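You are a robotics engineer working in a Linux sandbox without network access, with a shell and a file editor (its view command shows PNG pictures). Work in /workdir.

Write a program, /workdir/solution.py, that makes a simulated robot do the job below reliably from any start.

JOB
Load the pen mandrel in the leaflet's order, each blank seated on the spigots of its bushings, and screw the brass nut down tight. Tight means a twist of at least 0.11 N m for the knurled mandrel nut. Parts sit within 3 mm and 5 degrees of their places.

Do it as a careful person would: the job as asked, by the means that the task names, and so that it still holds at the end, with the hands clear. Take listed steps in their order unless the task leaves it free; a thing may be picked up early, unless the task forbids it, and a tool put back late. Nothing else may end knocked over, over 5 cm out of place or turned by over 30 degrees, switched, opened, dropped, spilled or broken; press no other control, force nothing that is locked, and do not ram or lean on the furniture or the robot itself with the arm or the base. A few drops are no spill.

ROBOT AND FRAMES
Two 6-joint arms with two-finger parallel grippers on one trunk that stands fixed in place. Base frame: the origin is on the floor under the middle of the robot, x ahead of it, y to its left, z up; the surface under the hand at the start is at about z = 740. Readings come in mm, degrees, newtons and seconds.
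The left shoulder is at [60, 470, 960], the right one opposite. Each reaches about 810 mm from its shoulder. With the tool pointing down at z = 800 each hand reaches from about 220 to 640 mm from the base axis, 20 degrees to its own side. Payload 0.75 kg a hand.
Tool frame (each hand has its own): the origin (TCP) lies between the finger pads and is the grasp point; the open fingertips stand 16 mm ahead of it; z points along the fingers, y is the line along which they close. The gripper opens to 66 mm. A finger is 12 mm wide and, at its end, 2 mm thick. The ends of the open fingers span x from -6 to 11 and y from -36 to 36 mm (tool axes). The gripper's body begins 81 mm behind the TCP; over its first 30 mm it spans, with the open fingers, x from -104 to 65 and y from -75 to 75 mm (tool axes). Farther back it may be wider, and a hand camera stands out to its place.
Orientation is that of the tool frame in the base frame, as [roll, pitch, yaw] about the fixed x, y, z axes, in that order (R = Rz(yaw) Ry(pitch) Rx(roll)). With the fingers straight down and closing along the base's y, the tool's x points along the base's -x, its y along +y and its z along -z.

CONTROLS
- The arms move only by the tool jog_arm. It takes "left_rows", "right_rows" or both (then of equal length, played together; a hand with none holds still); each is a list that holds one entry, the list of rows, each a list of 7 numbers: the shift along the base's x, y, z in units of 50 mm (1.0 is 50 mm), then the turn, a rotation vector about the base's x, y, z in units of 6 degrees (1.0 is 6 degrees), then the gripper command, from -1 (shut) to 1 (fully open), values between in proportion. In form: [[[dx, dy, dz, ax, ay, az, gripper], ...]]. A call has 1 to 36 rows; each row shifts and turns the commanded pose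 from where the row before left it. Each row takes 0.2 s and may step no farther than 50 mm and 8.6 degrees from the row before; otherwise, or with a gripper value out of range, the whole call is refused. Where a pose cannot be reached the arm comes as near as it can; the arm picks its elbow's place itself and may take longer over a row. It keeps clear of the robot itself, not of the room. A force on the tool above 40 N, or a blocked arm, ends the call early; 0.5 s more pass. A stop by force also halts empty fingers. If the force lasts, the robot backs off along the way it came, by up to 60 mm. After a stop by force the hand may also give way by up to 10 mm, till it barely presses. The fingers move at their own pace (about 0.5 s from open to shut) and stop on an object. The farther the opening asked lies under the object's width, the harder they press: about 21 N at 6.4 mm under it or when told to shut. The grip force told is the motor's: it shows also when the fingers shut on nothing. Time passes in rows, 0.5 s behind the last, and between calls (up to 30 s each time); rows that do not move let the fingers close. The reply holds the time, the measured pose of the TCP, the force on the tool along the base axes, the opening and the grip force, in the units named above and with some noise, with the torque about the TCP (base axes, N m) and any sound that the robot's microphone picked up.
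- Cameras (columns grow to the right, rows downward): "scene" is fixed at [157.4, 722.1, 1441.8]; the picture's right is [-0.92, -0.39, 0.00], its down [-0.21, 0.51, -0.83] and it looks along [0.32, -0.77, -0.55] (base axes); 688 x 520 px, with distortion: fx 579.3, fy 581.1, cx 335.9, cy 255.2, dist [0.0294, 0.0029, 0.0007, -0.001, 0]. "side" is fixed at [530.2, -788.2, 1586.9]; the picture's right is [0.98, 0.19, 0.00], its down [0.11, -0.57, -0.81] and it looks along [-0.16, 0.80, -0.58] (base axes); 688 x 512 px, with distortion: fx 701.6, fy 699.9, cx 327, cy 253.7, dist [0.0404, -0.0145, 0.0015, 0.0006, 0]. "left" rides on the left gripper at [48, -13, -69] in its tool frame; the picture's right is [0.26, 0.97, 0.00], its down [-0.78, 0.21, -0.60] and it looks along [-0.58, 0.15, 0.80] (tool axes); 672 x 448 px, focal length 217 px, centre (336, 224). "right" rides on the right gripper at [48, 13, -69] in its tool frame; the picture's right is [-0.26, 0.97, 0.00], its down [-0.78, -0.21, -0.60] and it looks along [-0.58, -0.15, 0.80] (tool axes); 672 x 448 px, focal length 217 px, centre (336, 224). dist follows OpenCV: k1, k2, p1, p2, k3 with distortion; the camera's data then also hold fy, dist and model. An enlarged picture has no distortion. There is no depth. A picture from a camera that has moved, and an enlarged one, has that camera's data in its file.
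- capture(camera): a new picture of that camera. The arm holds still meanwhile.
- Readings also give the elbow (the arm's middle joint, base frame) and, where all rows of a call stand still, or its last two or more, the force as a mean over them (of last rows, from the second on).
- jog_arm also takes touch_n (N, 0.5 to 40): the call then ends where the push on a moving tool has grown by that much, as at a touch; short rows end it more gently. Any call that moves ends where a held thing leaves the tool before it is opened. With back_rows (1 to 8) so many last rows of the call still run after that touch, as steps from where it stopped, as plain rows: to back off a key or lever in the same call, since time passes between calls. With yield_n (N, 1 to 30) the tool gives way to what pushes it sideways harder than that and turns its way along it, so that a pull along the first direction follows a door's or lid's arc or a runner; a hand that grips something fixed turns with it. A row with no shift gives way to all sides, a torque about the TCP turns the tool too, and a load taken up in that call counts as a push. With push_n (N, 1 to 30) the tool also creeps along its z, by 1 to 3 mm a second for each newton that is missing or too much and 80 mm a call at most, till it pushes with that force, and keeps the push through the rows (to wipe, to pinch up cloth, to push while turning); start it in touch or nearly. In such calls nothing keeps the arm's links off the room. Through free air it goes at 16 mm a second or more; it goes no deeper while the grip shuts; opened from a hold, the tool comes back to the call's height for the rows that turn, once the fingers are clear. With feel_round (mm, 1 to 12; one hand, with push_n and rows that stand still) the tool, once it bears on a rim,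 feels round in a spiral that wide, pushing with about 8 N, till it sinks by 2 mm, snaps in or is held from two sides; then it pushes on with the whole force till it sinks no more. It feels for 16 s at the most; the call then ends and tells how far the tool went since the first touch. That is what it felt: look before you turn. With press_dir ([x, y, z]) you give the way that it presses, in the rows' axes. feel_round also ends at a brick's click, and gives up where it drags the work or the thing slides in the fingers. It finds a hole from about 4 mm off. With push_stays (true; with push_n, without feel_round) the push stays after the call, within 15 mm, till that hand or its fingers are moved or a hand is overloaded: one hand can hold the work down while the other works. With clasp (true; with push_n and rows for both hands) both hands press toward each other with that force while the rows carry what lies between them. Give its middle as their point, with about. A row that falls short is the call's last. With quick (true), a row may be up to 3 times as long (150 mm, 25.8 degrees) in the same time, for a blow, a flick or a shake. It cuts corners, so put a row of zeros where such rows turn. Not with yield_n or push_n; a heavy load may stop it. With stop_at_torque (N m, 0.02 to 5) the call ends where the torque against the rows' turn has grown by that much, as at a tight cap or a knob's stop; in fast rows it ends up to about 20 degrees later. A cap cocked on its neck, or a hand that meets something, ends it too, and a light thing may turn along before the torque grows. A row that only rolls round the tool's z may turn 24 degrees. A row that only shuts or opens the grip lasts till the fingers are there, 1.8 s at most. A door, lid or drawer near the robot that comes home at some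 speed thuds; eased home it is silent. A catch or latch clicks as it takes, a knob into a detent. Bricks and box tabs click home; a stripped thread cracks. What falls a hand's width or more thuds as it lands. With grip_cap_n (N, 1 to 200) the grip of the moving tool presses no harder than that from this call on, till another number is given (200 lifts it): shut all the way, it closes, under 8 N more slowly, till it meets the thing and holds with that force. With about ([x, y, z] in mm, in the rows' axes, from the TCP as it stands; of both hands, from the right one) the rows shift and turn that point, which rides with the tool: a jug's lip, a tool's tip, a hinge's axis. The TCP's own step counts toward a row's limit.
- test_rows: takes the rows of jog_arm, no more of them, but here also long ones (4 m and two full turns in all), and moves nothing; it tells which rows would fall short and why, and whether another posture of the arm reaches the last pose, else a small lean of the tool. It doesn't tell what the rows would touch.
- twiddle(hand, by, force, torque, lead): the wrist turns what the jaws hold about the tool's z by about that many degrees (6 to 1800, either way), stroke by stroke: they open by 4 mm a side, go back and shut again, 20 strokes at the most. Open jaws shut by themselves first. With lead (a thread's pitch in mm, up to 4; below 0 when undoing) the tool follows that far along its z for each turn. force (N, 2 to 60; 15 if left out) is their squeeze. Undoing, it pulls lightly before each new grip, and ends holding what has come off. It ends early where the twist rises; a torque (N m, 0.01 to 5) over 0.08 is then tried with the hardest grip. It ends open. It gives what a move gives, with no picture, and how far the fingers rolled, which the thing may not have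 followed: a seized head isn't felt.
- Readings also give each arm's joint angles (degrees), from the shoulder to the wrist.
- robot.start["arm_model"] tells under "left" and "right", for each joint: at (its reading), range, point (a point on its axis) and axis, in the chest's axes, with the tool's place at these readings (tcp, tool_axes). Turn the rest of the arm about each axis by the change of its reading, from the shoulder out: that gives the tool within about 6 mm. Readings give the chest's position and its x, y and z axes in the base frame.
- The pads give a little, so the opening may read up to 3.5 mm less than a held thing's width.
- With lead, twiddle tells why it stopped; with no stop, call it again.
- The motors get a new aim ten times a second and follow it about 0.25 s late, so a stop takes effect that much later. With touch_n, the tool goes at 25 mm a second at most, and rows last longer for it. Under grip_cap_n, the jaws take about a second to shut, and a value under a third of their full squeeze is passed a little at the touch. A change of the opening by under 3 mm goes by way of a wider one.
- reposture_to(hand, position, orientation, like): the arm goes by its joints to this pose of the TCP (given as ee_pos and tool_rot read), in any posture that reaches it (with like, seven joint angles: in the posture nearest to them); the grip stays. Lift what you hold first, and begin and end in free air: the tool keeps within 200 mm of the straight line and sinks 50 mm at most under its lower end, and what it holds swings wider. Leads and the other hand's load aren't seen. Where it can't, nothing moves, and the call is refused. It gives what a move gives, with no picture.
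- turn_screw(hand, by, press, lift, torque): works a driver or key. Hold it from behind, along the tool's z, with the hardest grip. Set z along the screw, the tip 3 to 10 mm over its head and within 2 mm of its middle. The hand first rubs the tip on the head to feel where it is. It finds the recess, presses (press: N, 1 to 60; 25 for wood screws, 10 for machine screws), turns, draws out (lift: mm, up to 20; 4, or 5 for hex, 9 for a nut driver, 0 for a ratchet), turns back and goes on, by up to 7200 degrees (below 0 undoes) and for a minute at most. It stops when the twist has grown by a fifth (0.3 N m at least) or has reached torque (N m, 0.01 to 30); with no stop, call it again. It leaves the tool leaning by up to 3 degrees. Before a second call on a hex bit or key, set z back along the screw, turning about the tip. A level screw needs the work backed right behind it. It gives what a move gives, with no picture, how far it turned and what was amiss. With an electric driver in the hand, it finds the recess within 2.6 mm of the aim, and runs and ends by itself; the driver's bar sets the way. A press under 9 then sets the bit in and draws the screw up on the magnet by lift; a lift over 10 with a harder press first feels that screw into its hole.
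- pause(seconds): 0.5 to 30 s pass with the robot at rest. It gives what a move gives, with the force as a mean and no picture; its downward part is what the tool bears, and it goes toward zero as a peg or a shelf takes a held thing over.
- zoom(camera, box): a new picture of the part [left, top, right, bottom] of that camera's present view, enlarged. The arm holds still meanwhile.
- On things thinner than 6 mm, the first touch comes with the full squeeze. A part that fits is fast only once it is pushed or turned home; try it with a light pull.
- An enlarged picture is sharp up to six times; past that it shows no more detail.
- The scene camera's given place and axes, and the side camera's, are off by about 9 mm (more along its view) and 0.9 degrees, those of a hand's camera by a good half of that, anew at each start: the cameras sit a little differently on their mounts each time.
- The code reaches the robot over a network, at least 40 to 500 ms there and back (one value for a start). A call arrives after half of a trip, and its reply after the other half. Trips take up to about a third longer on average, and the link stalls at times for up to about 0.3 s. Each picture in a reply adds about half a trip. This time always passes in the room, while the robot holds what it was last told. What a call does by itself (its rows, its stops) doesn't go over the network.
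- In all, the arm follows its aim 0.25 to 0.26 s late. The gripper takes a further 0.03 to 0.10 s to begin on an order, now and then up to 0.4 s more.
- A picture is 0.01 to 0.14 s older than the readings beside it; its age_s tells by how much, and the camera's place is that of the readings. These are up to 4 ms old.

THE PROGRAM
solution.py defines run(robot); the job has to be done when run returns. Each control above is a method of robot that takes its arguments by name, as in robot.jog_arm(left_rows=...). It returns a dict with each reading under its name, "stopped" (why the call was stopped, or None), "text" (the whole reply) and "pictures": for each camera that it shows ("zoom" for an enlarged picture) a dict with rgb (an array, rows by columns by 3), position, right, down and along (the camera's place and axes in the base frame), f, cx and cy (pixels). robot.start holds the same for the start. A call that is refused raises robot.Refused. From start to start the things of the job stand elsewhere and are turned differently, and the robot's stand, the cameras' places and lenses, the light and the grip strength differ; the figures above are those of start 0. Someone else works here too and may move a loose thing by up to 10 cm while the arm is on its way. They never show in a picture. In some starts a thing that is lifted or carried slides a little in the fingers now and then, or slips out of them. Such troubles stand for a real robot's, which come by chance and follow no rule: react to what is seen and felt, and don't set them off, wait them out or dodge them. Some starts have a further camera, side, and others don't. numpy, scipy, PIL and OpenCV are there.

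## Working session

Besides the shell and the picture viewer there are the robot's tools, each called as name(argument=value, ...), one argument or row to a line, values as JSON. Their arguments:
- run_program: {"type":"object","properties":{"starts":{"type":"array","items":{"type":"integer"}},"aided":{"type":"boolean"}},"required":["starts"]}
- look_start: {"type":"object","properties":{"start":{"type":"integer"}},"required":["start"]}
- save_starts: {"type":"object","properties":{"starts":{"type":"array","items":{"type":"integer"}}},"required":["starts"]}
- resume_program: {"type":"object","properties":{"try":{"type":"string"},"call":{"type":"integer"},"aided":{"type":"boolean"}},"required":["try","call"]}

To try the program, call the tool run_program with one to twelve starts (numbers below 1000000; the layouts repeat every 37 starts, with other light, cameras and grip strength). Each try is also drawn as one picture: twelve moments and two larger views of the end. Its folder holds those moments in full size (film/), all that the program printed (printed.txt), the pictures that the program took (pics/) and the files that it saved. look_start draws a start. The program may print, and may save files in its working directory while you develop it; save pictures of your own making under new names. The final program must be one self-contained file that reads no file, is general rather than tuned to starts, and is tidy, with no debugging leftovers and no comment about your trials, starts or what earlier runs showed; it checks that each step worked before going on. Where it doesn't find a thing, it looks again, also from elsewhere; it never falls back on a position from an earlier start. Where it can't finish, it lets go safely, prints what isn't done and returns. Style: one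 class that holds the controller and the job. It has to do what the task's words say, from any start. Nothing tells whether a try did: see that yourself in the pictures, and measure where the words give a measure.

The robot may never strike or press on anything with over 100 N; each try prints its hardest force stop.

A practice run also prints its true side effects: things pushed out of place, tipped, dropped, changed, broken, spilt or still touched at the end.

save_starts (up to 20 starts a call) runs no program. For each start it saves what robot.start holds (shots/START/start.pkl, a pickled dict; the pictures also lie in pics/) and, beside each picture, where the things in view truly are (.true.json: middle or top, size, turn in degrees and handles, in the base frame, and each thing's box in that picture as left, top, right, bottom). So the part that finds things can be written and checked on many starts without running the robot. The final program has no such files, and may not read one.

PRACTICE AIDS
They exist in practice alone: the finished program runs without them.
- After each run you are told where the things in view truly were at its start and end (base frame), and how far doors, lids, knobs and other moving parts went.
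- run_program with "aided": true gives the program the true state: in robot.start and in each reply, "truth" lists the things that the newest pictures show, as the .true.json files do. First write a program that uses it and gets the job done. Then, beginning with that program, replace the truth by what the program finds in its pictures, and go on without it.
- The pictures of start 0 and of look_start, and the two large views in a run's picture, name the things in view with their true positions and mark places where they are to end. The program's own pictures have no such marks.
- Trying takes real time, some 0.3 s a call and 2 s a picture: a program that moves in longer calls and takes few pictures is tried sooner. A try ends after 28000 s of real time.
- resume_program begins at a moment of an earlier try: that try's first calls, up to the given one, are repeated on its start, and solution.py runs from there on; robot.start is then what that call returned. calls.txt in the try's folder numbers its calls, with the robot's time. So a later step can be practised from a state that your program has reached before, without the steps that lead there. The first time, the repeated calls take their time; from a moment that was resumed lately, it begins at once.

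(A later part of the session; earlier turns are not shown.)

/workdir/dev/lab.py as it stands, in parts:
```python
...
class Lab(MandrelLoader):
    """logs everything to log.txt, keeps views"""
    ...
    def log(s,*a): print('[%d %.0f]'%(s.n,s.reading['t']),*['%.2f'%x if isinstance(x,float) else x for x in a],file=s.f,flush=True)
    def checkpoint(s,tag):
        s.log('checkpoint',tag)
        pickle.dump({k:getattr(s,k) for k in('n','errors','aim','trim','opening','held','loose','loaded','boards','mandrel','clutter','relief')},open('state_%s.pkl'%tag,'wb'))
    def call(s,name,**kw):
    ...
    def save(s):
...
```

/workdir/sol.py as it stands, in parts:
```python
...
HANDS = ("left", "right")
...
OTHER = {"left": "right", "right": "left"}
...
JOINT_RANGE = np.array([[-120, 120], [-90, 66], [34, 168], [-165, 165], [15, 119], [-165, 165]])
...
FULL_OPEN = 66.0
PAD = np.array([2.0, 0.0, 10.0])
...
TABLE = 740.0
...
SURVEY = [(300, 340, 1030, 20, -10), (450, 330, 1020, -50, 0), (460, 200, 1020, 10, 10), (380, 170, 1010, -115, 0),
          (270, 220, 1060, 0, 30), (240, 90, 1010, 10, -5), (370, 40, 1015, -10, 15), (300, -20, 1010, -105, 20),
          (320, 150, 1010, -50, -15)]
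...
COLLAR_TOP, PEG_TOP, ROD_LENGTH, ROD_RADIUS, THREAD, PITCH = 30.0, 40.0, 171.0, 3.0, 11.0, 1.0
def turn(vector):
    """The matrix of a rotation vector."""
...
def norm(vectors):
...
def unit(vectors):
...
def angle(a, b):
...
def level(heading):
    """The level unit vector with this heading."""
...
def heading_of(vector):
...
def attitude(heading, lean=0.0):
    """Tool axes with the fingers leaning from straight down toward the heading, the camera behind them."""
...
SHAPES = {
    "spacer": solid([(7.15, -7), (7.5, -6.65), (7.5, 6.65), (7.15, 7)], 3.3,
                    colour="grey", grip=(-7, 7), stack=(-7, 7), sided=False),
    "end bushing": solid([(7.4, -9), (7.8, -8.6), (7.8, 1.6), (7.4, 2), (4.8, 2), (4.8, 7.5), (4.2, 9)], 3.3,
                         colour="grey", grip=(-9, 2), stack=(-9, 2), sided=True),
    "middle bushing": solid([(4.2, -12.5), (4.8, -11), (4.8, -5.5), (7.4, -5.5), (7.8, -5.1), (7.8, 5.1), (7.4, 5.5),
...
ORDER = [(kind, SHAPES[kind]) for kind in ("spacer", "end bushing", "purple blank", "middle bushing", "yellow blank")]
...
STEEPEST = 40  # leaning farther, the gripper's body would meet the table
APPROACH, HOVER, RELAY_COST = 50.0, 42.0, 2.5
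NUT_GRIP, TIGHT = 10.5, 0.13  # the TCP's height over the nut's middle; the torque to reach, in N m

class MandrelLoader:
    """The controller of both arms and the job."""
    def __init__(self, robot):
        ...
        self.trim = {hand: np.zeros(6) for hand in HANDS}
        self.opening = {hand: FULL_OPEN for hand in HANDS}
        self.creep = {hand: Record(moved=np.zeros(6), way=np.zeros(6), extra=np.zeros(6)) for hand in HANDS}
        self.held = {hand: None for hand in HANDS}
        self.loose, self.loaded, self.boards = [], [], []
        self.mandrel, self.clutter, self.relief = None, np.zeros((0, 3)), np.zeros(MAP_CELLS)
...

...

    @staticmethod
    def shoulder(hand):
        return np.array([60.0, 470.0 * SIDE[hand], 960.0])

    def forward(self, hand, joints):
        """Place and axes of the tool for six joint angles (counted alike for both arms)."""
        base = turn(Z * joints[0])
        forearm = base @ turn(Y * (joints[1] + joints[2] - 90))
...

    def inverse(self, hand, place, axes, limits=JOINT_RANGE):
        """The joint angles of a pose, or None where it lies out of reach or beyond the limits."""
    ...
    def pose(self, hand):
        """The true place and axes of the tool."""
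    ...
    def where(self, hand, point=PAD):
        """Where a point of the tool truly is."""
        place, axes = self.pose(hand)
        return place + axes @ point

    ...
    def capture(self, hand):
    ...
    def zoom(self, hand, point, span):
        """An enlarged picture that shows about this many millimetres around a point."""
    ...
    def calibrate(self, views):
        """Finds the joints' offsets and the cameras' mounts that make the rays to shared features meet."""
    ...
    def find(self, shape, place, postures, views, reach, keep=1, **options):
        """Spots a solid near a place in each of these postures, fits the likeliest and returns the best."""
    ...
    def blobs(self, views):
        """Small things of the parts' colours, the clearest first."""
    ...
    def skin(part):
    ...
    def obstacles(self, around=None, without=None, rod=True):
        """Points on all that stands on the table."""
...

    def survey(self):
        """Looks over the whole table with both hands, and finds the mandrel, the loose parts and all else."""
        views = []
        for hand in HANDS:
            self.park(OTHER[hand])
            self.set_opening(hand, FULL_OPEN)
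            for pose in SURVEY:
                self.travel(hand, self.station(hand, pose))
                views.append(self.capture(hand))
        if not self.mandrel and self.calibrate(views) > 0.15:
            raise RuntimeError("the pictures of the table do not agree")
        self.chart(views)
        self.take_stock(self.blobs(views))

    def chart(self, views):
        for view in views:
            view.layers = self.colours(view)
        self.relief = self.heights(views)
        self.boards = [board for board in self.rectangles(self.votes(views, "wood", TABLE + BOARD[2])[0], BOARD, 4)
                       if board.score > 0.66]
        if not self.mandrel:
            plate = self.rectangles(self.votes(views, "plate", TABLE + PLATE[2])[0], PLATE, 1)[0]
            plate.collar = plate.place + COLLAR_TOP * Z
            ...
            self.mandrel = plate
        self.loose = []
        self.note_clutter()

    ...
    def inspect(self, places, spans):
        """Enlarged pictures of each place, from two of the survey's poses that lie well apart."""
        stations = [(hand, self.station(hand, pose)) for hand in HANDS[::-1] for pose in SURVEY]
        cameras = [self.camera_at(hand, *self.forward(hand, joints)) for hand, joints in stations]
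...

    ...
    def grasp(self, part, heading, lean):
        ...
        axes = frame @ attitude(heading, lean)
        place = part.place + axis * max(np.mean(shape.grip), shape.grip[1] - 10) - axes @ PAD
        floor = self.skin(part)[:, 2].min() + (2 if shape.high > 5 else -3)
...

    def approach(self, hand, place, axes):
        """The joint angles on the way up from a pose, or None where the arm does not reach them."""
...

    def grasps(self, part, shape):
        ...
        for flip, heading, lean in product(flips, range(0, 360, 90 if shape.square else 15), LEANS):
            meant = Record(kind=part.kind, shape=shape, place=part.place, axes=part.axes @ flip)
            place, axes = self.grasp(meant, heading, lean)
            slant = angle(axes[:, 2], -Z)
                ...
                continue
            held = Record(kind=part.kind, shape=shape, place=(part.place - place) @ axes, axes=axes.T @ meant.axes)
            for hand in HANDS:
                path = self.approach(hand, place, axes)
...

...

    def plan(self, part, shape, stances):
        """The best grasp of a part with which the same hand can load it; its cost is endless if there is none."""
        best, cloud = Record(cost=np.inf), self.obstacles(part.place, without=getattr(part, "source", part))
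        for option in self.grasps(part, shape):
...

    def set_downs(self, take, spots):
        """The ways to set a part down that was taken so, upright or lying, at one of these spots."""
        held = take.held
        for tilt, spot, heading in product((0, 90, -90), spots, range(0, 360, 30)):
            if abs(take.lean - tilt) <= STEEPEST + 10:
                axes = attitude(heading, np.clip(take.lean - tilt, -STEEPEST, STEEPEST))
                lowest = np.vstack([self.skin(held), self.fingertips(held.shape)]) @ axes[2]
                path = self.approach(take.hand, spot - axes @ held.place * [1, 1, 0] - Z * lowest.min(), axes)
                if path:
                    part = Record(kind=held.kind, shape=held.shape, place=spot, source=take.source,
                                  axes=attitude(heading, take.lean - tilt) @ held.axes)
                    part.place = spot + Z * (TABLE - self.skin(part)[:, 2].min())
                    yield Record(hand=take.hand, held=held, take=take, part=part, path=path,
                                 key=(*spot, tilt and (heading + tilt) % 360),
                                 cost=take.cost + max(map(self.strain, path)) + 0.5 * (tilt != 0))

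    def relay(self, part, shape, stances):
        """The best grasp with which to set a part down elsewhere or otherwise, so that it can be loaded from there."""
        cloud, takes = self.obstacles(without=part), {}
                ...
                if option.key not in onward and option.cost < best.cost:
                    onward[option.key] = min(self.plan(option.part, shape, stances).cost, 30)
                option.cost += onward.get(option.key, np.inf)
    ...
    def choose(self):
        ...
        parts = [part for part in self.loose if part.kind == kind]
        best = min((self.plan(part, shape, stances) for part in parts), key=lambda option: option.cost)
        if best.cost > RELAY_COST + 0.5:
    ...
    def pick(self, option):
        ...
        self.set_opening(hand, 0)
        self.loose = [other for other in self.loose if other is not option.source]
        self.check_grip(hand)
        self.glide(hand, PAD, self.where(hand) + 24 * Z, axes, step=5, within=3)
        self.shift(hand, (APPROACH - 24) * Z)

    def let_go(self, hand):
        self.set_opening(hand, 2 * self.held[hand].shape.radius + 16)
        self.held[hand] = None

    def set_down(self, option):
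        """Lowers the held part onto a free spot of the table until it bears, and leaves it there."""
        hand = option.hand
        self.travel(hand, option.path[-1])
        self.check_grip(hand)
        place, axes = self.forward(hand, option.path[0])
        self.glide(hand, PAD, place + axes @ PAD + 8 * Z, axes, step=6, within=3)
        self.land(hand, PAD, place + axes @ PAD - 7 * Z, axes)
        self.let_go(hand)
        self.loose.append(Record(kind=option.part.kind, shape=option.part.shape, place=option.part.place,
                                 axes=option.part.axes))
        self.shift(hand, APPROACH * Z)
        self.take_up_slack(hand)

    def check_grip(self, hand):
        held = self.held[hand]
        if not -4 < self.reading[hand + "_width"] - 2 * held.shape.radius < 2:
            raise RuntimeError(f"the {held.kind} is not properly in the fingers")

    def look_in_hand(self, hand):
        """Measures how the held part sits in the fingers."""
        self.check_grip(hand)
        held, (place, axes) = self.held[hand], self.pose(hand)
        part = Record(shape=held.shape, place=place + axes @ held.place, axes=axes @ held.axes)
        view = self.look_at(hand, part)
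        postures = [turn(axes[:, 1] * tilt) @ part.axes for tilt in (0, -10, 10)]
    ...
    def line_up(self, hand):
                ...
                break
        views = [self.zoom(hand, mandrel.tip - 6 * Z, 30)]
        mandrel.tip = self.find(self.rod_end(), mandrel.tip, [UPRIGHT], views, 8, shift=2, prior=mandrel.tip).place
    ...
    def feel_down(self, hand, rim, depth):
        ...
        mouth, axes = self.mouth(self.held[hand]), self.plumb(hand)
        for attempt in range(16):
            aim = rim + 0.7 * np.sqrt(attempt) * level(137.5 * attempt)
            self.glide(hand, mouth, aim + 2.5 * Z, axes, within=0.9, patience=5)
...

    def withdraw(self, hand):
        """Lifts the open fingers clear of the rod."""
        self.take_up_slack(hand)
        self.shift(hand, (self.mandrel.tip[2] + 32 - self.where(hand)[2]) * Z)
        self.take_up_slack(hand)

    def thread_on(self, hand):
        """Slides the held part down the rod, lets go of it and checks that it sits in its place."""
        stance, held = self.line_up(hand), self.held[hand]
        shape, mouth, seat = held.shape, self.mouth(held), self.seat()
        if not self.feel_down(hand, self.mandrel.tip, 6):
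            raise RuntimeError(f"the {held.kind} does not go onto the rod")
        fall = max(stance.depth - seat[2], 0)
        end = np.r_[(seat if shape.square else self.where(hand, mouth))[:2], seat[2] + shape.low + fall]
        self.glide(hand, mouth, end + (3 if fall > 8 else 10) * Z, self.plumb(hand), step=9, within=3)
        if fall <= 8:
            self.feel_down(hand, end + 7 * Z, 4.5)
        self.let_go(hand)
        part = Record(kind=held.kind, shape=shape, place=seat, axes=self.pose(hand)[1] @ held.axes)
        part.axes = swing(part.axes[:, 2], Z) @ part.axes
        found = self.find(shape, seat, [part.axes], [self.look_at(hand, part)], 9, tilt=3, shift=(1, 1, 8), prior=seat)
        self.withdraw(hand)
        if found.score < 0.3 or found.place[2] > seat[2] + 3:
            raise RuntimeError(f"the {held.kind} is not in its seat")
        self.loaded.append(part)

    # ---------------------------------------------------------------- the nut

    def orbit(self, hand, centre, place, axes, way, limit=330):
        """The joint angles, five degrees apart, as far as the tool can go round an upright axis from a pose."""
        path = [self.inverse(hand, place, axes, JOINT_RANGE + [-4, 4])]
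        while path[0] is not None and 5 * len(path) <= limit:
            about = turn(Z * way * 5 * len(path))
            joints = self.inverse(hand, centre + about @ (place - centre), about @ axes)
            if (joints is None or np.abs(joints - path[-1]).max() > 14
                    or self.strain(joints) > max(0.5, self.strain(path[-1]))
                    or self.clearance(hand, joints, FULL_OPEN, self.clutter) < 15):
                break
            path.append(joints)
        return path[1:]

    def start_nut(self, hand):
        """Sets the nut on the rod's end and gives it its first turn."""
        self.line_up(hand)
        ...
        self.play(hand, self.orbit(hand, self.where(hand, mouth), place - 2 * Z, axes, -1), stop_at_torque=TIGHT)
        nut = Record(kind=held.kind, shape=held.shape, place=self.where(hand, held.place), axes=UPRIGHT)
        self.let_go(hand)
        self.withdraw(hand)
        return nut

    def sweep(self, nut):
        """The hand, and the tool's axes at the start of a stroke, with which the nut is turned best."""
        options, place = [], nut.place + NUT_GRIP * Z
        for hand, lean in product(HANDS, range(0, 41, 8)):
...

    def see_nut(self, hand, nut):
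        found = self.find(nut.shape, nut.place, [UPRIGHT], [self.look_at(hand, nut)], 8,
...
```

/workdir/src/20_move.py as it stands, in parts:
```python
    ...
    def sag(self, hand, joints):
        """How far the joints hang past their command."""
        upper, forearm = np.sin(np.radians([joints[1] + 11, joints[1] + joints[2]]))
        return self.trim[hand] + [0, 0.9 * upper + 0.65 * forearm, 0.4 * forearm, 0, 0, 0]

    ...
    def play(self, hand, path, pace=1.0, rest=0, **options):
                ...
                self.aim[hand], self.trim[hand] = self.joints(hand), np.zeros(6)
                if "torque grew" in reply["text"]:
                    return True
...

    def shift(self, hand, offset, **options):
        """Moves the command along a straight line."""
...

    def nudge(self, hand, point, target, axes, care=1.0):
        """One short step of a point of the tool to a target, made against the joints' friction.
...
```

```bash
cd /workdir; python3 - <<'E'
p='src/05_init.py'; s=open(p).read()
s=s.replace("        self.opening =","        self.sagging = {hand: True for hand in HANDS}\n        self.opening =")
s=s.replace("self.loose, self.loaded, self.boards = [], [], []","self.loose, self.loaded, self.boards, self.surveys = [], [], [], []")
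open(p,'w').write(s)
p='src/20_move.py'; s=open(p).read()
s=s.replace('''        """How far the joints hang past their command."""''','''        """How far the joints hang past their command; from its first stop on, the robot makes up for the weight."""''')
s=s.replace("np.sin(np.radians([joints[1] + 11, joints[1] + joints[2]]))\n        return self.trim","np.sin(np.radians([joints[1] + 11, joints[1] + joints[2]])) * self.sagging[hand]\n        return self.trim")
s=s.replace('''                if "torque grew"''','''                self.sagging[hand] &= not reply["stopped"]
                if "torque grew"''')
i=s.index('    def shift('); j=s.index('    def nudge(')
s=s[:i]+'''    def rise(self, hand, height):
        """Moves the hand straight up by so much (or down), as far as the arm reaches."""
        self.take_up_slack(hand)
        (place, axes), path = self.forward(hand, self.aim[hand]), []
        for share in np.linspace(0, 1, int(abs(height) / 15) + 2)[1:]:
            joints = self.inverse(hand, place + share * height * Z, axes, JOINT_RANGE + [-5, 5])
            if joints is None:
                break
            path.append(joints)
        self.play(hand, path)
        self.take_up_slack(hand)

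'''+s[j:]
open(p,'w').write(s)

p='src/70_stock.py'; s=open(p).read()
i=s.index('    def survey('); j=s.index('    def chart(')
s=s[:i]+'''    def stations(self, hand):
        """The joint angles from which a hand looks over the table, somewhat other ones for each further survey."""
        change = min(len(self.surveys), 1) * np.r_[18 * level(140 * len(self.surveys))[:2], 10, 0, 0]
        poses = [(self.station(hand, pose + change), self.station(hand, pose)) for pose in SURVEY]
        return [usual if varied is None else varied for varied, usual in poses]

    def survey(self):
        """Looks over the whole table with both hands, and finds the mandrel, the loose parts and all else."""
        views = []
        for hand in HANDS:
            self.park(OTHER[hand])
            self.set_opening(hand, FULL_OPEN)
            for joints in self.stations(hand):
                self.travel(hand, joints)
                views.append(self.capture(hand))
        if not self.mandrel and self.calibrate(views) > 0.15:
            raise RuntimeError("the pictures of the table do not agree")
        self.chart(views)
        self.take_stock(self.blobs(views))
        self.surveys.append(len(self.loaded))

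'''+s[j:]
s=s.replace("stations = [(hand, self.station(hand, pose)) for hand in HANDS[::-1] for pose in SURVEY]","stations = [(hand, joints) for hand in HANDS[::-1] for joints in self.stations(hand)]")
open(p,'w').write(s)

p='src/75_plan.py'; s=open(p).read()
i=s.index('    def set_downs('); j=s.index('    def relay(')
s=s[:i]+'''    def set_downs(self, take, spots):
        """The ways to set a part down that was taken so, standing or lying, at one of these spots."""
        held = take.held
        lean = np.degrees(np.arctan2(-held.axes[0, 2], -held.axes[2, 2]))
        for tilt, spot, heading in product((0, 90, -90, 180, -180), spots, range(0, 360, 30)):
            if abs(lean - tilt) < STEEPEST + 11:
                axes = attitude(heading, np.clip(lean - tilt, -STEEPEST, STEEPEST))
                lowest = np.vstack([self.skin(held), self.fingertips(held.shape)]) @ axes[2]
                path = self.approach(take.hand, spot - axes @ held.place * [1, 1, 0] - Z * lowest.min(), axes)
                if path:
                    part = Record(kind=held.kind, shape=held.shape, place=spot,
                                  axes=attitude(heading, lean - tilt) @ held.axes)
                    part.place = spot + Z * (TABLE - self.skin(part)[:, 2].min())
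                    yield Record(hand=take.hand, held=held, take=take, part=part, path=path,
                                 key=(*spot, tilt and (heading + tilt) % 360, abs(tilt)),
                                 cost=take.cost + max(map(self.strain, path)) + 0.5 * (tilt != 0))

'''+s[j:]
s=s.replace("def plan(self, part, shape, stances):","def plan(self, part, shape, stances, cloud):")
s=s.replace('best, cloud = Record(cost=np.inf), self.obstacles(part.place, without=getattr(part, "source", part))','best = Record(cost=np.inf)')
s=s.replace("self.plan(option.part, shape, stances).cost","self.plan(option.part, shape, stances, cloud).cost")
s=s.replace("best = min((self.plan(part, shape, stances) for part in parts), key=lambda option: option.cost)","best = min((self.plan(part, shape, stances, self.obstacles(part.place, without=part)) for part in parts),\n                   key=lambda option: option.cost)")
s=s.replace("""            held = Record(kind=part.kind, shape=shape, place=(part.place - place) @ axes, axes=axes.T @ meant.axes)
""","""            held = self.in_tool(meant, place, axes)
""")
s=s.replace('''    def approach(''','''    @staticmethod
    def in_tool(part, place, axes):
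        """A part as the fingers hold it when they shut on it from this pose."""
        return Record(kind=part.kind, shape=part.shape, place=(part.place - place) @ axes * [1, 0, 1],
                      axes=axes.T @ part.axes)

    def approach(''')
s=s.replace("""            meant = Record(kind=part.kind, shape=shape, place=part.place, axes=part.axes @ flip)
""","""            meant = Record(kind=part.kind, shape=shape, place=part.place, axes=part.axes @ flip)
""")
open(p,'w').write(s)

p='src/80_handle.py'; s=open(p).read()
s=s.replace('''            self.loose = []
            raise''','''            raise''')
i=s.index("        place, axes = self.pose(hand)\n        self.held[hand] = Record("); j=s.index('    def look_in_hand')
s=s[:i]+'''        self.loose = [other for other in self.loose if other is not option.source]
        self.grip(hand, part)
        self.glide(hand, PAD, self.where(hand) + 24 * Z, axes, step=5, within=3)
        self.rise(hand, APPROACH - 24)

    def grip(self, hand, part):
        self.held[hand] = self.in_tool(part, *self.pose(hand))
        self.set_opening(hand, 0)
        self.check_grip(hand)

    def gripping(self, hand):
        return self.held[hand] and -4 < self.reading[hand + "_width"] - 2 * self.held[hand].shape.radius < 2

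    def check_grip(self, hand):
        if not self.gripping(hand):
            raise RuntimeError(f"the {self.held[hand].kind} is not properly in the fingers")

    def let_go(self, hand):
        held, self.held[hand] = self.held[hand], None
        self.set_opening(hand, max(2 * held.shape.radius, self.reading[hand + "_width"]) + 16)

    def set_down(self, option):
        """Lowers the held part onto a free spot of the table until it bears, and leaves it there."""
        hand = option.hand
        self.travel(hand, option.path[-1])
        self.check_grip(hand)
        place, axes = self.forward(hand, option.path[0])
        self.glide(hand, PAD, place + axes @ PAD + 8 * Z, axes, step=6, within=3)
        self.land(hand, PAD, place + axes @ PAD - 7 * Z, axes)
        self.let_go(hand)
        self.loose.append(option.part)
        self.rise(hand, APPROACH)

'''+s[j:]
i=s.index("        views = [self.zoom(hand, mandrel.tip - 6 * Z, 30)]"); j=s.index('    @staticmethod\n    def mouth')
s=s[:i]+'''        views = []
        self.see_tip(hand, views)
        ray = unit(views[0].place - mandrel.tip - HOVER * Z * 0.7)
        gap = np.clip(5 + (held.shape.radius + 3) * ray[2] / norm(ray[:2]), 7, HOVER - 12)
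        self.glide(hand, self.mouth(held), mandrel.tip + gap * Z, self.plumb(hand), step=4, within=1.2)
        if not self.see_tip(hand, views):
            raise RuntimeError("the rod's tip cannot be made out")
        self.look_in_hand(hand)
        return stance

    def see_tip(self, hand, views):
        """Adds a picture of the rod's tip to these views and measures it. Tells whether it could be made out."""
        tip = self.mandrel.tip
        views.append(self.zoom(hand, tip - 6 * Z, 30))
        found = self.find(self.rod_end(), tip, [UPRIGHT], views, 9, shift=3, prior=tip)
        if found.score > 0.35:
            self.mandrel.tip = found.place
        return found.score > 0.35

'''+s[j:]
s=s.replace('''        for attempt in range(16):
''','''        for attempt in range(12):
''')
i=s.index('    def withdraw(')
s=s[:i]+'''    def withdraw(self, hand):
        """Lifts the open fingers clear of the rod."""
        self.rise(hand, self.mandrel.tip[2] + 32 - self.where(hand)[2])

    def thread_on(self, hand):
        """Slides the held part down the rod as far as the hand can go, and lets go of it."""
        stance, held = self.line_up(hand), self.held[hand]
        if not self.feel_down(hand, self.mandrel.tip, 6):
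            self.line_up(hand)
            if not self.feel_down(hand, self.mandrel.tip, 6):
                raise RuntimeError(f"the {held.kind} does not go onto the rod")
        mouth, seat = self.mouth(held), self.seat()
        fall = max(stance.depth - seat[2], 0)
        end = np.r_[(seat if held.shape.square else self.where(hand, mouth))[:2], seat[2] + held.shape.low + fall]
        self.glide(hand, mouth, end + (3 if fall > 8 else 10) * Z, self.plumb(hand), step=9, within=3)
        if fall <= 8:
            self.feel_down(hand, end + SPIGOT * Z, SPIGOT - 2.5)
        self.let_go(hand)
        if not self.settle(hand):
            raise RuntimeError(f"the {held.kind} is not seen on the rod")

    def seen_on_rod(self, hand, near):
        """The next part, if the hand's camera sees it on the rod near this place."""
        kind, shape = ORDER[len(self.loaded)]
        view = self.look_at(hand, Record(shape=shape, place=near))
        part = self.find(shape, near, self.postures(shape, [0]), [view], 9, tilt=3, shift=(1.5, 1.5, 8), prior=near)
        part.kind = kind
        if part.score > 0.4 and norm((part.place - near)[:2]) < 5 and part.place[2] > self.seat()[2] - 5:
            return part
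        return None

    def settle(self, hand):
        """Checks that the next part is on the rod, and eases it in where it rests on a spigot."""
        seat = self.seat()
        for _ in range(3):
            part = self.seen_on_rod(hand, seat + 2 * Z)
            if not part or part.place[2] < seat[2] + 4:
                self.withdraw(hand)
                self.loaded += [part] if part else []
                return bool(part)
            axes, point = self.pose(hand)[1], part.place + self.grip_height(part.shape) * Z
            joints = self.inverse(hand, point - axes @ PAD - SPIGOT * Z, axes)
            if joints is None or self.clearance(hand, joints, 2 * part.shape.radius, self.obstacles(seat)) < 1:
                break
            self.glide(hand, PAD, point, axes, step=5, within=1.5)
            self.grip(hand, part)
            self.feel_down(hand, seat + (part.shape.low + SPIGOT) * Z, SPIGOT - 2.5)
            self.let_go(hand)
        raise RuntimeError(f"the {part.kind} does not go down into its seat")
'''
open(p,'w').write(s)
p='src/75_plan.py'; s=open(p).read()
s=s.replace("axis * max(np.mean(shape.grip), shape.grip[1] - 10) - axes","axis * self.grip_height(shape) - axes")
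s=s.replace('''    @staticmethod
    def fingertips(''','''    @staticmethod
    def grip_height(shape):
        return max(np.mean(shape.grip), shape.grip[1] - 10)

    @staticmethod
    def fingertips(''')
open(p,'w').write(s)
p='src/00_head.py'; s=open(p).read()
s=s.replace("NUT_GRIP, TIGHT","SPIGOT, ATTEMPTS = 7.0, 10\nNUT_GRIP, TIGHT")
open(p,'w').write(s)

p='src/85_nut.py'; s=open(p).read()
i=s.index('    def see_nut(')
s=s[:i]+'''    def see_nut(self, hand, near):
        nut = self.seen_on_rod(hand, near)
        if not nut:
            raise RuntimeError("the nut is not seen on the rod")
        return nut

    def stroke(self, hand, nut, start):
        """Grips the nut, turns it as far as the arm or the torque allows and goes back. Tells how far it turned."""
        self.glide(hand, np.zeros(3), nut.place + NUT_GRIP * Z, start, step=4, within=1.3)
        place, axes = self.pose(hand)
        if norm(place - nut.place - NUT_GRIP * Z) > 5:
            return 0, False
        if abs(self.set_opening(hand, 0) - 2 * nut.shape.radius + 1) > 2.5:
            raise RuntimeError("the fingers did not shut on the nut")
        place, axes = self.pose(hand)
        path = self.orbit(hand, nut.place, place - 1.5 * Z, axes, -1)
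        tight = self.play(hand, path, stop_at_torque=TIGHT)
        turned = (10 - heading_of((self.pose(hand)[1] @ axes.T)[:, 0])) % 360 - 10
        if tight:
            self.play(hand, self.orbit(hand, nut.place, *self.pose(hand), -1, 10), pace=0.25)
        self.set_opening(hand, 2 * nut.shape.radius + 20)
        self.take_up_slack(hand)
        self.play(hand, path[:int(turned / 5) + 1][::-1] + [self.inverse(hand, place, axes, JOINT_RANGE + [-8, 8])])
        self.take_up_slack(hand)
        return turned, tight

    def screw_down(self, place):
        """Runs the nut down until it is home and three fresh grips in a row meet the torque at once."""
        hand, start = self.sweep(place)
        self.opening[hand] = 2 * SHAPES["nut"].radius + 20
        self.travel(hand, self.inverse(hand, place + (NUT_GRIP + 25) * Z, start, JOINT_RANGE + [-12, 12]))
        nut, total, firm = self.see_nut(hand, place), 0, 0
        while firm < 3:
            if total > 360 * THREAD / PITCH:
                raise RuntimeError("the nut does not get tight")
            turned, tight = self.stroke(hand, nut, start)
            nut, total = self.see_nut(hand, nut.place), total + max(turned, 45)
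            firm = (firm + 1) * (tight and turned < 35 and nut.place[2] < self.seat()[2] + 3.5)
        self.loaded.append(nut)
        self.withdraw(hand)

    # ---------------------------------------------------------------- the job

    def advance(self):
        """Takes the next part one step: onto the rod, or to a place from where it can get there."""
        wanted = [kind for kind, _ in ORDER[len(self.loaded):]]
        kind = wanted[0]
        if sum(part.kind == kind for part in self.loose) < wanted.count(kind) and len(self.loaded) not in self.surveys:
            self.survey()
        if not any(part.kind == kind for part in self.loose):
            raise RuntimeError(f"the {kind} is nowhere to be seen")
        option = self.choose()
        self.pick(option)
        if option.spot:
            self.set_down(option.spot)
        elif kind == "nut":
            self.screw_down(self.start_nut(option.hand))
        else:
            self.thread_on(option.hand)

    def free_hand(self, hand):
        """Leaves what the hand holds on the rod or on a free spot of the table, and lifts the hand."""
        held, tip = self.held[hand], self.mandrel.tip
        mouth = self.where(hand, self.mouth(held) if held else PAD)
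        at_rod = norm((mouth - tip)[:2]) < 15 and mouth[2] < tip[2] + 20
        carrying = self.gripping(hand) and not (at_rod and mouth[2] < tip[2] - 2)
        if not carrying:
            self.held[hand] = None
            self.set_opening(hand, max(self.opening[hand], self.reading[hand + "_width"] + 16, 30))
        self.rise(hand, max((tip[2] + 32 if at_rod else TABLE + 90) - mouth[2], 0))
        if carrying:
            cloud = self.obstacles()
            options = self.set_downs(Record(hand=hand, held=held, cost=0), self.free_spots(hand, cloud))
            options = sorted(options, key=lambda option: option.cost)[:20]
            if not options:
                raise RuntimeError(f"there is no free spot for the {held.kind}")
            self.set_down(min(options, key=lambda option: option.cost + self.crowding(option, cloud)))

    def check_rod(self):
        """Looks whether the next part has got onto the rod, and if so sees it into its place."""
        kind, shape = ORDER[len(self.loaded)]
        part, options = Record(kind=kind, shape=shape, place=self.seat(), axes=UPRIGHT), []
        for hand, lean in product(HANDS, (15, 30, 40)):
            stance = self.stance(hand, self.in_tool(part, *self.grasp(part, 0, lean)))
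            options += [(stance.cost - lean / 20, hand, stance)] if stance else []
        _, hand, stance = min(options, key=lambda option: option[0])
        self.opening[hand] = 2 * shape.radius + 26
        self.travel(hand, stance.path[0])
        if kind == "nut":
            nut = self.seen_on_rod(hand, self.mandrel.tip + 2 * Z)
            return nut and self.screw_down(nut.place) is None
        self.see_tip(hand, [])
        start = self.mandrel.tip[2] - shape.low + HOVER
        self.glide(hand, PAD, self.on_rod(self.where(hand)[2] + stance.depth + 12 - start), stance.axes, step=9, within=3)
        return self.settle(hand)

    def recover(self):
        """Finds out how things stand after a trouble."""
        if self.mandrel:
            for hand in HANDS:
                self.free_hand(hand)
        if len(self.loaded) < len(ORDER) and not (self.surveys and self.check_rod()):
            self.survey()

    def work(self):
        for attempt in range(ATTEMPTS):
            try:
                if attempt:
                    self.recover()
                while len(self.loaded) < len(ORDER):
                    self.advance()
                break
            except (RuntimeError, self.robot.Refused) as trouble:
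                print(f"Trouble: {trouble}.")
        for hand in HANDS:
            try:
                if self.mandrel:
                    self.free_hand(hand)
                self.park(hand)
            except (RuntimeError, self.robot.Refused) as trouble:
                print(f"The {hand} hand could not be cleared away: {trouble}.")
        missing = [kind for kind, _ in ORDER[len(self.loaded):]]
        print("Not in place: " + ", ".join(missing) + "." if missing else "The mandrel is loaded and the nut is tight.")


def run(robot):
    MandrelLoader(robot).work()
'''
s=s.replace('''        nut = Record(kind=held.kind, shape=held.shape, place=self.where(hand, held.place), axes=UPRIGHT)
        self.let_go(hand)
        self.withdraw(hand)
        return nut
''','''        place = self.where(hand, held.place)
        self.let_go(hand)
        self.withdraw(hand)
        return place
''').replace('''"""Sets the nut on the rod's end and gives it its first turn."""''','''"""Sets the nut on the rod's end and gives it its first turn. Returns its place."""''')
s=s.replace("def sweep(self, nut):","def sweep(self, middle):").replace("options, place = [], nut.place + NUT_GRIP * Z","options, place = [], middle + NUT_GRIP * Z")
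open(p,'w').write(s)
p='dev/lab.py'; s=open(p).read()
s=s.replace("'aim','trim',","'aim','trim','sagging','surveys',")
s+='''
def _wrap(name,after=None):
    def f(s,*a,**k):
        try: r=getattr(MandrelLoader,name)(s,*a,**k)
        except RuntimeError as e:
            if not getattr(e,'seen',0): e.seen=1; s.log('TROUBLE in',name,e); s.checkpoint('t%d'%s.n)
            raise
        if after: after(s,r,*a)
        return r
    setattr(Lab,name,f)
_wrap('advance',lambda s,r:s.checkpoint('p%d'%len(s.loaded)))
_wrap('recover',lambda s,r:s.log('RECOVERED',len(s.loaded)))
_wrap('choose',lambda s,o:s.log('PLAN',o.part.kind,o.hand,o.heading,o.lean,float(o.cost),'RELAY' if o.spot else ''))
_wrap('survey',lambda s,r:(s.log('STOCK',' '.join('%s%s'%(p.kind[:2],np.round(p.place).astype(int)) for p in s.loose)),s.log('rod',s.mandrel.tip,float(min(norm((s.mandrel.tip-s.shoulder(h))[:2]) for h in HANDS))),s.checkpoint('s%d'%len(s.surveys))))
_wrap('sweep',lambda s,r,*a:s.log('SWEEP',r[0],float(angle(r[1][:,2],-Z))))
_wrap('start_nut',lambda s,r,*a:s.checkpoint('nut'))
def main(robot,state=None,recover=False):
    m=Lab(robot,state)
    import sol; sol.print=lambda *a:m.log('PRINT',*a)
    try:
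        if recover: m.recover()
        m.work()
    finally: m.save()
'''
open(p,'w').write(s)
E
python3 build.py; python3 -m pyflakes sol.py 2>/dev/null | head
cat > solution.py <<'E'
import sys; sys.path.insert(0,'/workdir/dev')
import lab
def run(robot): lab.main(robot)
E
```

```text
(no output)
```

run_program(
  starts=[1,3],
)

```text
start 1: the program crashed; ended at 842 s after 685 calls; force stops 0; side effects: none; picture: runs/034_start1/film.png
truly, at the start (base frame, mm): black spacer middle [301.0, 58.0, 747.0], turned 59.0 degrees; end bushing middle [511.0, 184.0, 749.0], turned 122.0 degrees; purple pen blank middle [474.0, 197.0, 766.0], turned -92.0 degrees; middle bushing middle [394.0, -64.0, 760.0], turned -165.0 degrees; yellow pen blank middle [455.0, 25.0, 762.0], turned 157.0 degrees; end bushing middle [358.0, -211.0, 767.0], turned -98.0 degrees; black spacer middle [476.0, -132.0, 747.0], turned -61.0 degrees; nylon washer middle [263.0, -197.0, 768.0], turned -98.0 degrees; knurled mandrel nut middle [488.0, -331.0, 748.0], turned 3.0 degrees; left peg board middle [383.0, 120.0, 760.0], turned -90.0 degrees; right peg board middle [335.0, -207.0, 760.0], turned -98.0 degrees; maple peg middle [273.0, -353.0, 784.0], turned -90.0 degrees; maple peg middle [328.0, -353.0, 784.0], turned -90.0 degrees; maple peg middle [383.0, -353.0, 784.0], turned -90.0 degrees; star knob middle [383.0, 335.0, 753.0], turned -90.0 degrees; maple peg middle [273.0, -407.0, 784.0], turned -90.0 degrees
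truly, at the end (base frame, mm): black spacer middle [398.0, -30.0, 920.0], turned 10.0 degrees; end bushing middle [398.0, -30.0, 793.0], turned -126.0 degrees; purple pen blank middle [398.0, -30.0, 821.0], turned -88.0 degrees; middle bushing middle [398.0, -30.0, 852.0], turned 123.0 degrees; yellow pen blank middle [398.0, -30.0, 880.0], turned -176.0 degrees; end bushing middle [398.0, -30.0, 904.0], turned -166.0 degrees; black spacer middle [398.0, -30.0, 777.0], turned 58.0 degrees; nylon washer middle [398.0, -30.0, 929.0], turned 152.0 degrees; knurled mandrel nut middle [398.0, -30.0, 945.0], turned -37.0 degrees; left peg board middle [383.0, 120.0, 760.0], turned -90.0 degrees; leaflet middle [629.0, -75.0, 873.0], turned -98.0 degrees; right peg board middle [332.0, -209.0, 760.0], turned -98.0 degrees; maple peg middle [383.0, -353.0, 784.0], turned -90.0 degrees; maple peg middle [328.0, -353.0, 784.0], turned -90.0 degrees; amber pressure plate middle [263.0, 390.0, 745.0], turned -90.0 degrees; maple peg middle [273.0, -353.0, 784.0], turned -90.0 degrees
Traceback (most recent call last):
  File "solution.py", line 3, in run
    def run(robot): lab.main(robot)
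                    ~~~~~~~~^^^^^^^
  File "/workdir/dev/lab.py", line 91, in main
    m.work()
    ~~~~~~^^
  File "/workdir/sol.py", line 1438, in work
    self.advance()
    ~~~~~~~~~~~~^^
  File "/workdir/dev/lab.py", line 73, in f
    try: r=getattr(MandrelLoader,name)(s,*a,**k)
           ~~~~~~~~~~~~~~~~~~~~~~~~~~~^^^^^^^^^^
  File "/workdir/sol.py", line 1384, in advance
    self.screw_down(self.start_nut(option.hand))
    ~~~~~~~~~~~~~~~^^^^^^^^^^^^^^^^^^^^^^^^^^^^^
  File "/workdir/sol.py", line 1363, in screw_down
    turned, tight = self.stroke(hand, nut, start)
                    ~~~~~~~~~~~^^^^^^^^^^^^^^^^^^
  File "/workdir/dev/lab.py", line 68, in _stroke
    r=MandrelLoader.stroke(s,h,nut,start); s.log('  stroke',h,float(r[0]),r[1],'nut',nut.place,'trim',s.trim[h],'back',s.pose(h)[0]-nut.place); return r
  File "/workdir/sol.py", line 1350, in stroke
    self.play(hand, path[:int(turned / 5) + 1][::-1] + [self.inverse(hand, place, axes, JOINT_RANGE + [-8, 8])])
    ~~~~~~~~~^^^^^^^^^^^^^^^^^^^^^^^^^^^^^^^^^^^^^^^^^^^^^^^^^^^^^^^^^^^^^^^^^^^^^^^^^^^^^^^^^^^^^^^^^^^^^^^^^^^
  File "/workdir/sol.py", line 270, in play
    rows += self.rows_between(hand, self.aim[hand], goal, pace)
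            ~~~~~~~~~~~~~~~~~^^^^^^^^^^^^^^^^^^^^^^^^^^^^^^^^^^
  File "/workdir/sol.py", line 257, in rows_between
    poses = [self.command(hand, joints) for joints in np.linspace(start, goal, count + 1)]
                                                      ~~~~~~~~~~~^^^^^^^^^^^^^^^^^^^^^^^^
TypeError: unsupported operand type(s) for -: 'NoneType' and 'float'

start 3: the program ran to its end; ended at 2666 s after 1428 calls; force stops 0; side effects: none; picture: runs/034_start3/film.png
truly, at the start (base frame, mm): black spacer middle [365.0, 39.0, 747.0], turned 17.0 degrees; end bushing middle [566.0, 214.0, 749.0], turned -60.0 degrees; purple pen blank middle [377.0, 116.0, 766.0], turned 157.0 degrees; middle bushing middle [318.0, 47.0, 752.0], turned -15.0 degrees; yellow pen blank middle [495.0, 13.0, 762.0], turned -95.0 degrees; end bushing middle [420.0, -174.0, 767.0], turned -114.0 degrees; black spacer middle [565.0, -81.0, 747.0], turned 152.0 degrees; nylon washer middle [333.0, -135.0, 768.0], turned -114.0 degrees; knurled mandrel nut middle [333.0, -32.0, 748.0], turned 126.0 degrees; left peg board middle [433.0, 170.0, 760.0], turned -90.0 degrees; right peg board middle [399.0, -164.0, 760.0], turned -114.0 degrees; maple peg middle [323.0, -303.0, 784.0], turned -90.0 degrees; maple peg middle [378.0, -303.0, 784.0], turned -90.0 degrees; maple peg middle [433.0, -303.0, 784.0], turned -90.0 degrees; maple peg middle [323.0, -357.0, 784.0], turned -90.0 degrees; star knob middle [433.0, 385.0, 753.0], turned -90.0 degrees
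truly, at the end (base frame, mm): black spacer middle [365.0, 39.0, 747.0], turned 17.0 degrees; end bushing middle [448.0, 20.0, 793.0], turned 14.0 degrees; purple pen blank middle [448.0, 20.0, 821.0], turned -177.0 degrees; middle bushing middle [449.0, 20.0, 941.0], turned -51.0 degrees; yellow pen blank middle [495.0, 13.0, 762.0], turned -95.0 degrees; end bushing middle [420.0, -174.0, 767.0], turned -114.0 degrees; black spacer middle [448.0, 20.0, 777.0], turned -116.0 degrees; nylon washer middle [333.0, -135.0, 768.0], turned -114.0 degrees; knurled mandrel nut middle [333.0, -32.0, 748.0], turned 126.0 degrees; maple peg middle [323.0, -357.0, 784.0], turned -90.0 degrees; maple peg middle [378.0, -357.0, 784.0], turned -90.0 degrees; maple peg middle [323.0, -303.0, 784.0], turned -90.0 degrees; mug tree post middle [413.0, -680.0, 862.0], turned -90.0 degrees; amber pressure plate middle [313.0, 440.0, 745.0], turned -90.0 degrees; maple peg middle [378.0, -303.0, 784.0], turned -90.0 degrees; maple peg middle [433.0, -357.0, 784.0], turned -90.0 degrees
```

```bash
cd /workdir; wc -l src/*.py dev/lab.py; cat dev/lg.sh
```

```text
  145 src/00_head.py
   18 src/05_init.py
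   68 src/10_arm.py
  119 src/20_move.py
  106 src/30_calib.py
  124 src/40_fit.py
   85 src/50_map.py
  105 src/60_room.py
  136 src/70_stock.py
  202 src/75_plan.py
  171 src/80_handle.py
  175 src/85_nut.py
   92 dev/lab.py
 1546 total
#!/bin/bash
# lg.sh RUN [grep -v pattern] [lines]
grep -vE "${2:-glide}" /workdir/runs/$1/log.txt | sed -e 's/  */ /g' -e 's/\[ /[/g' -e 's/look_in_hand/hand/' | cut -c1-150 | tail -${3:-70}
```

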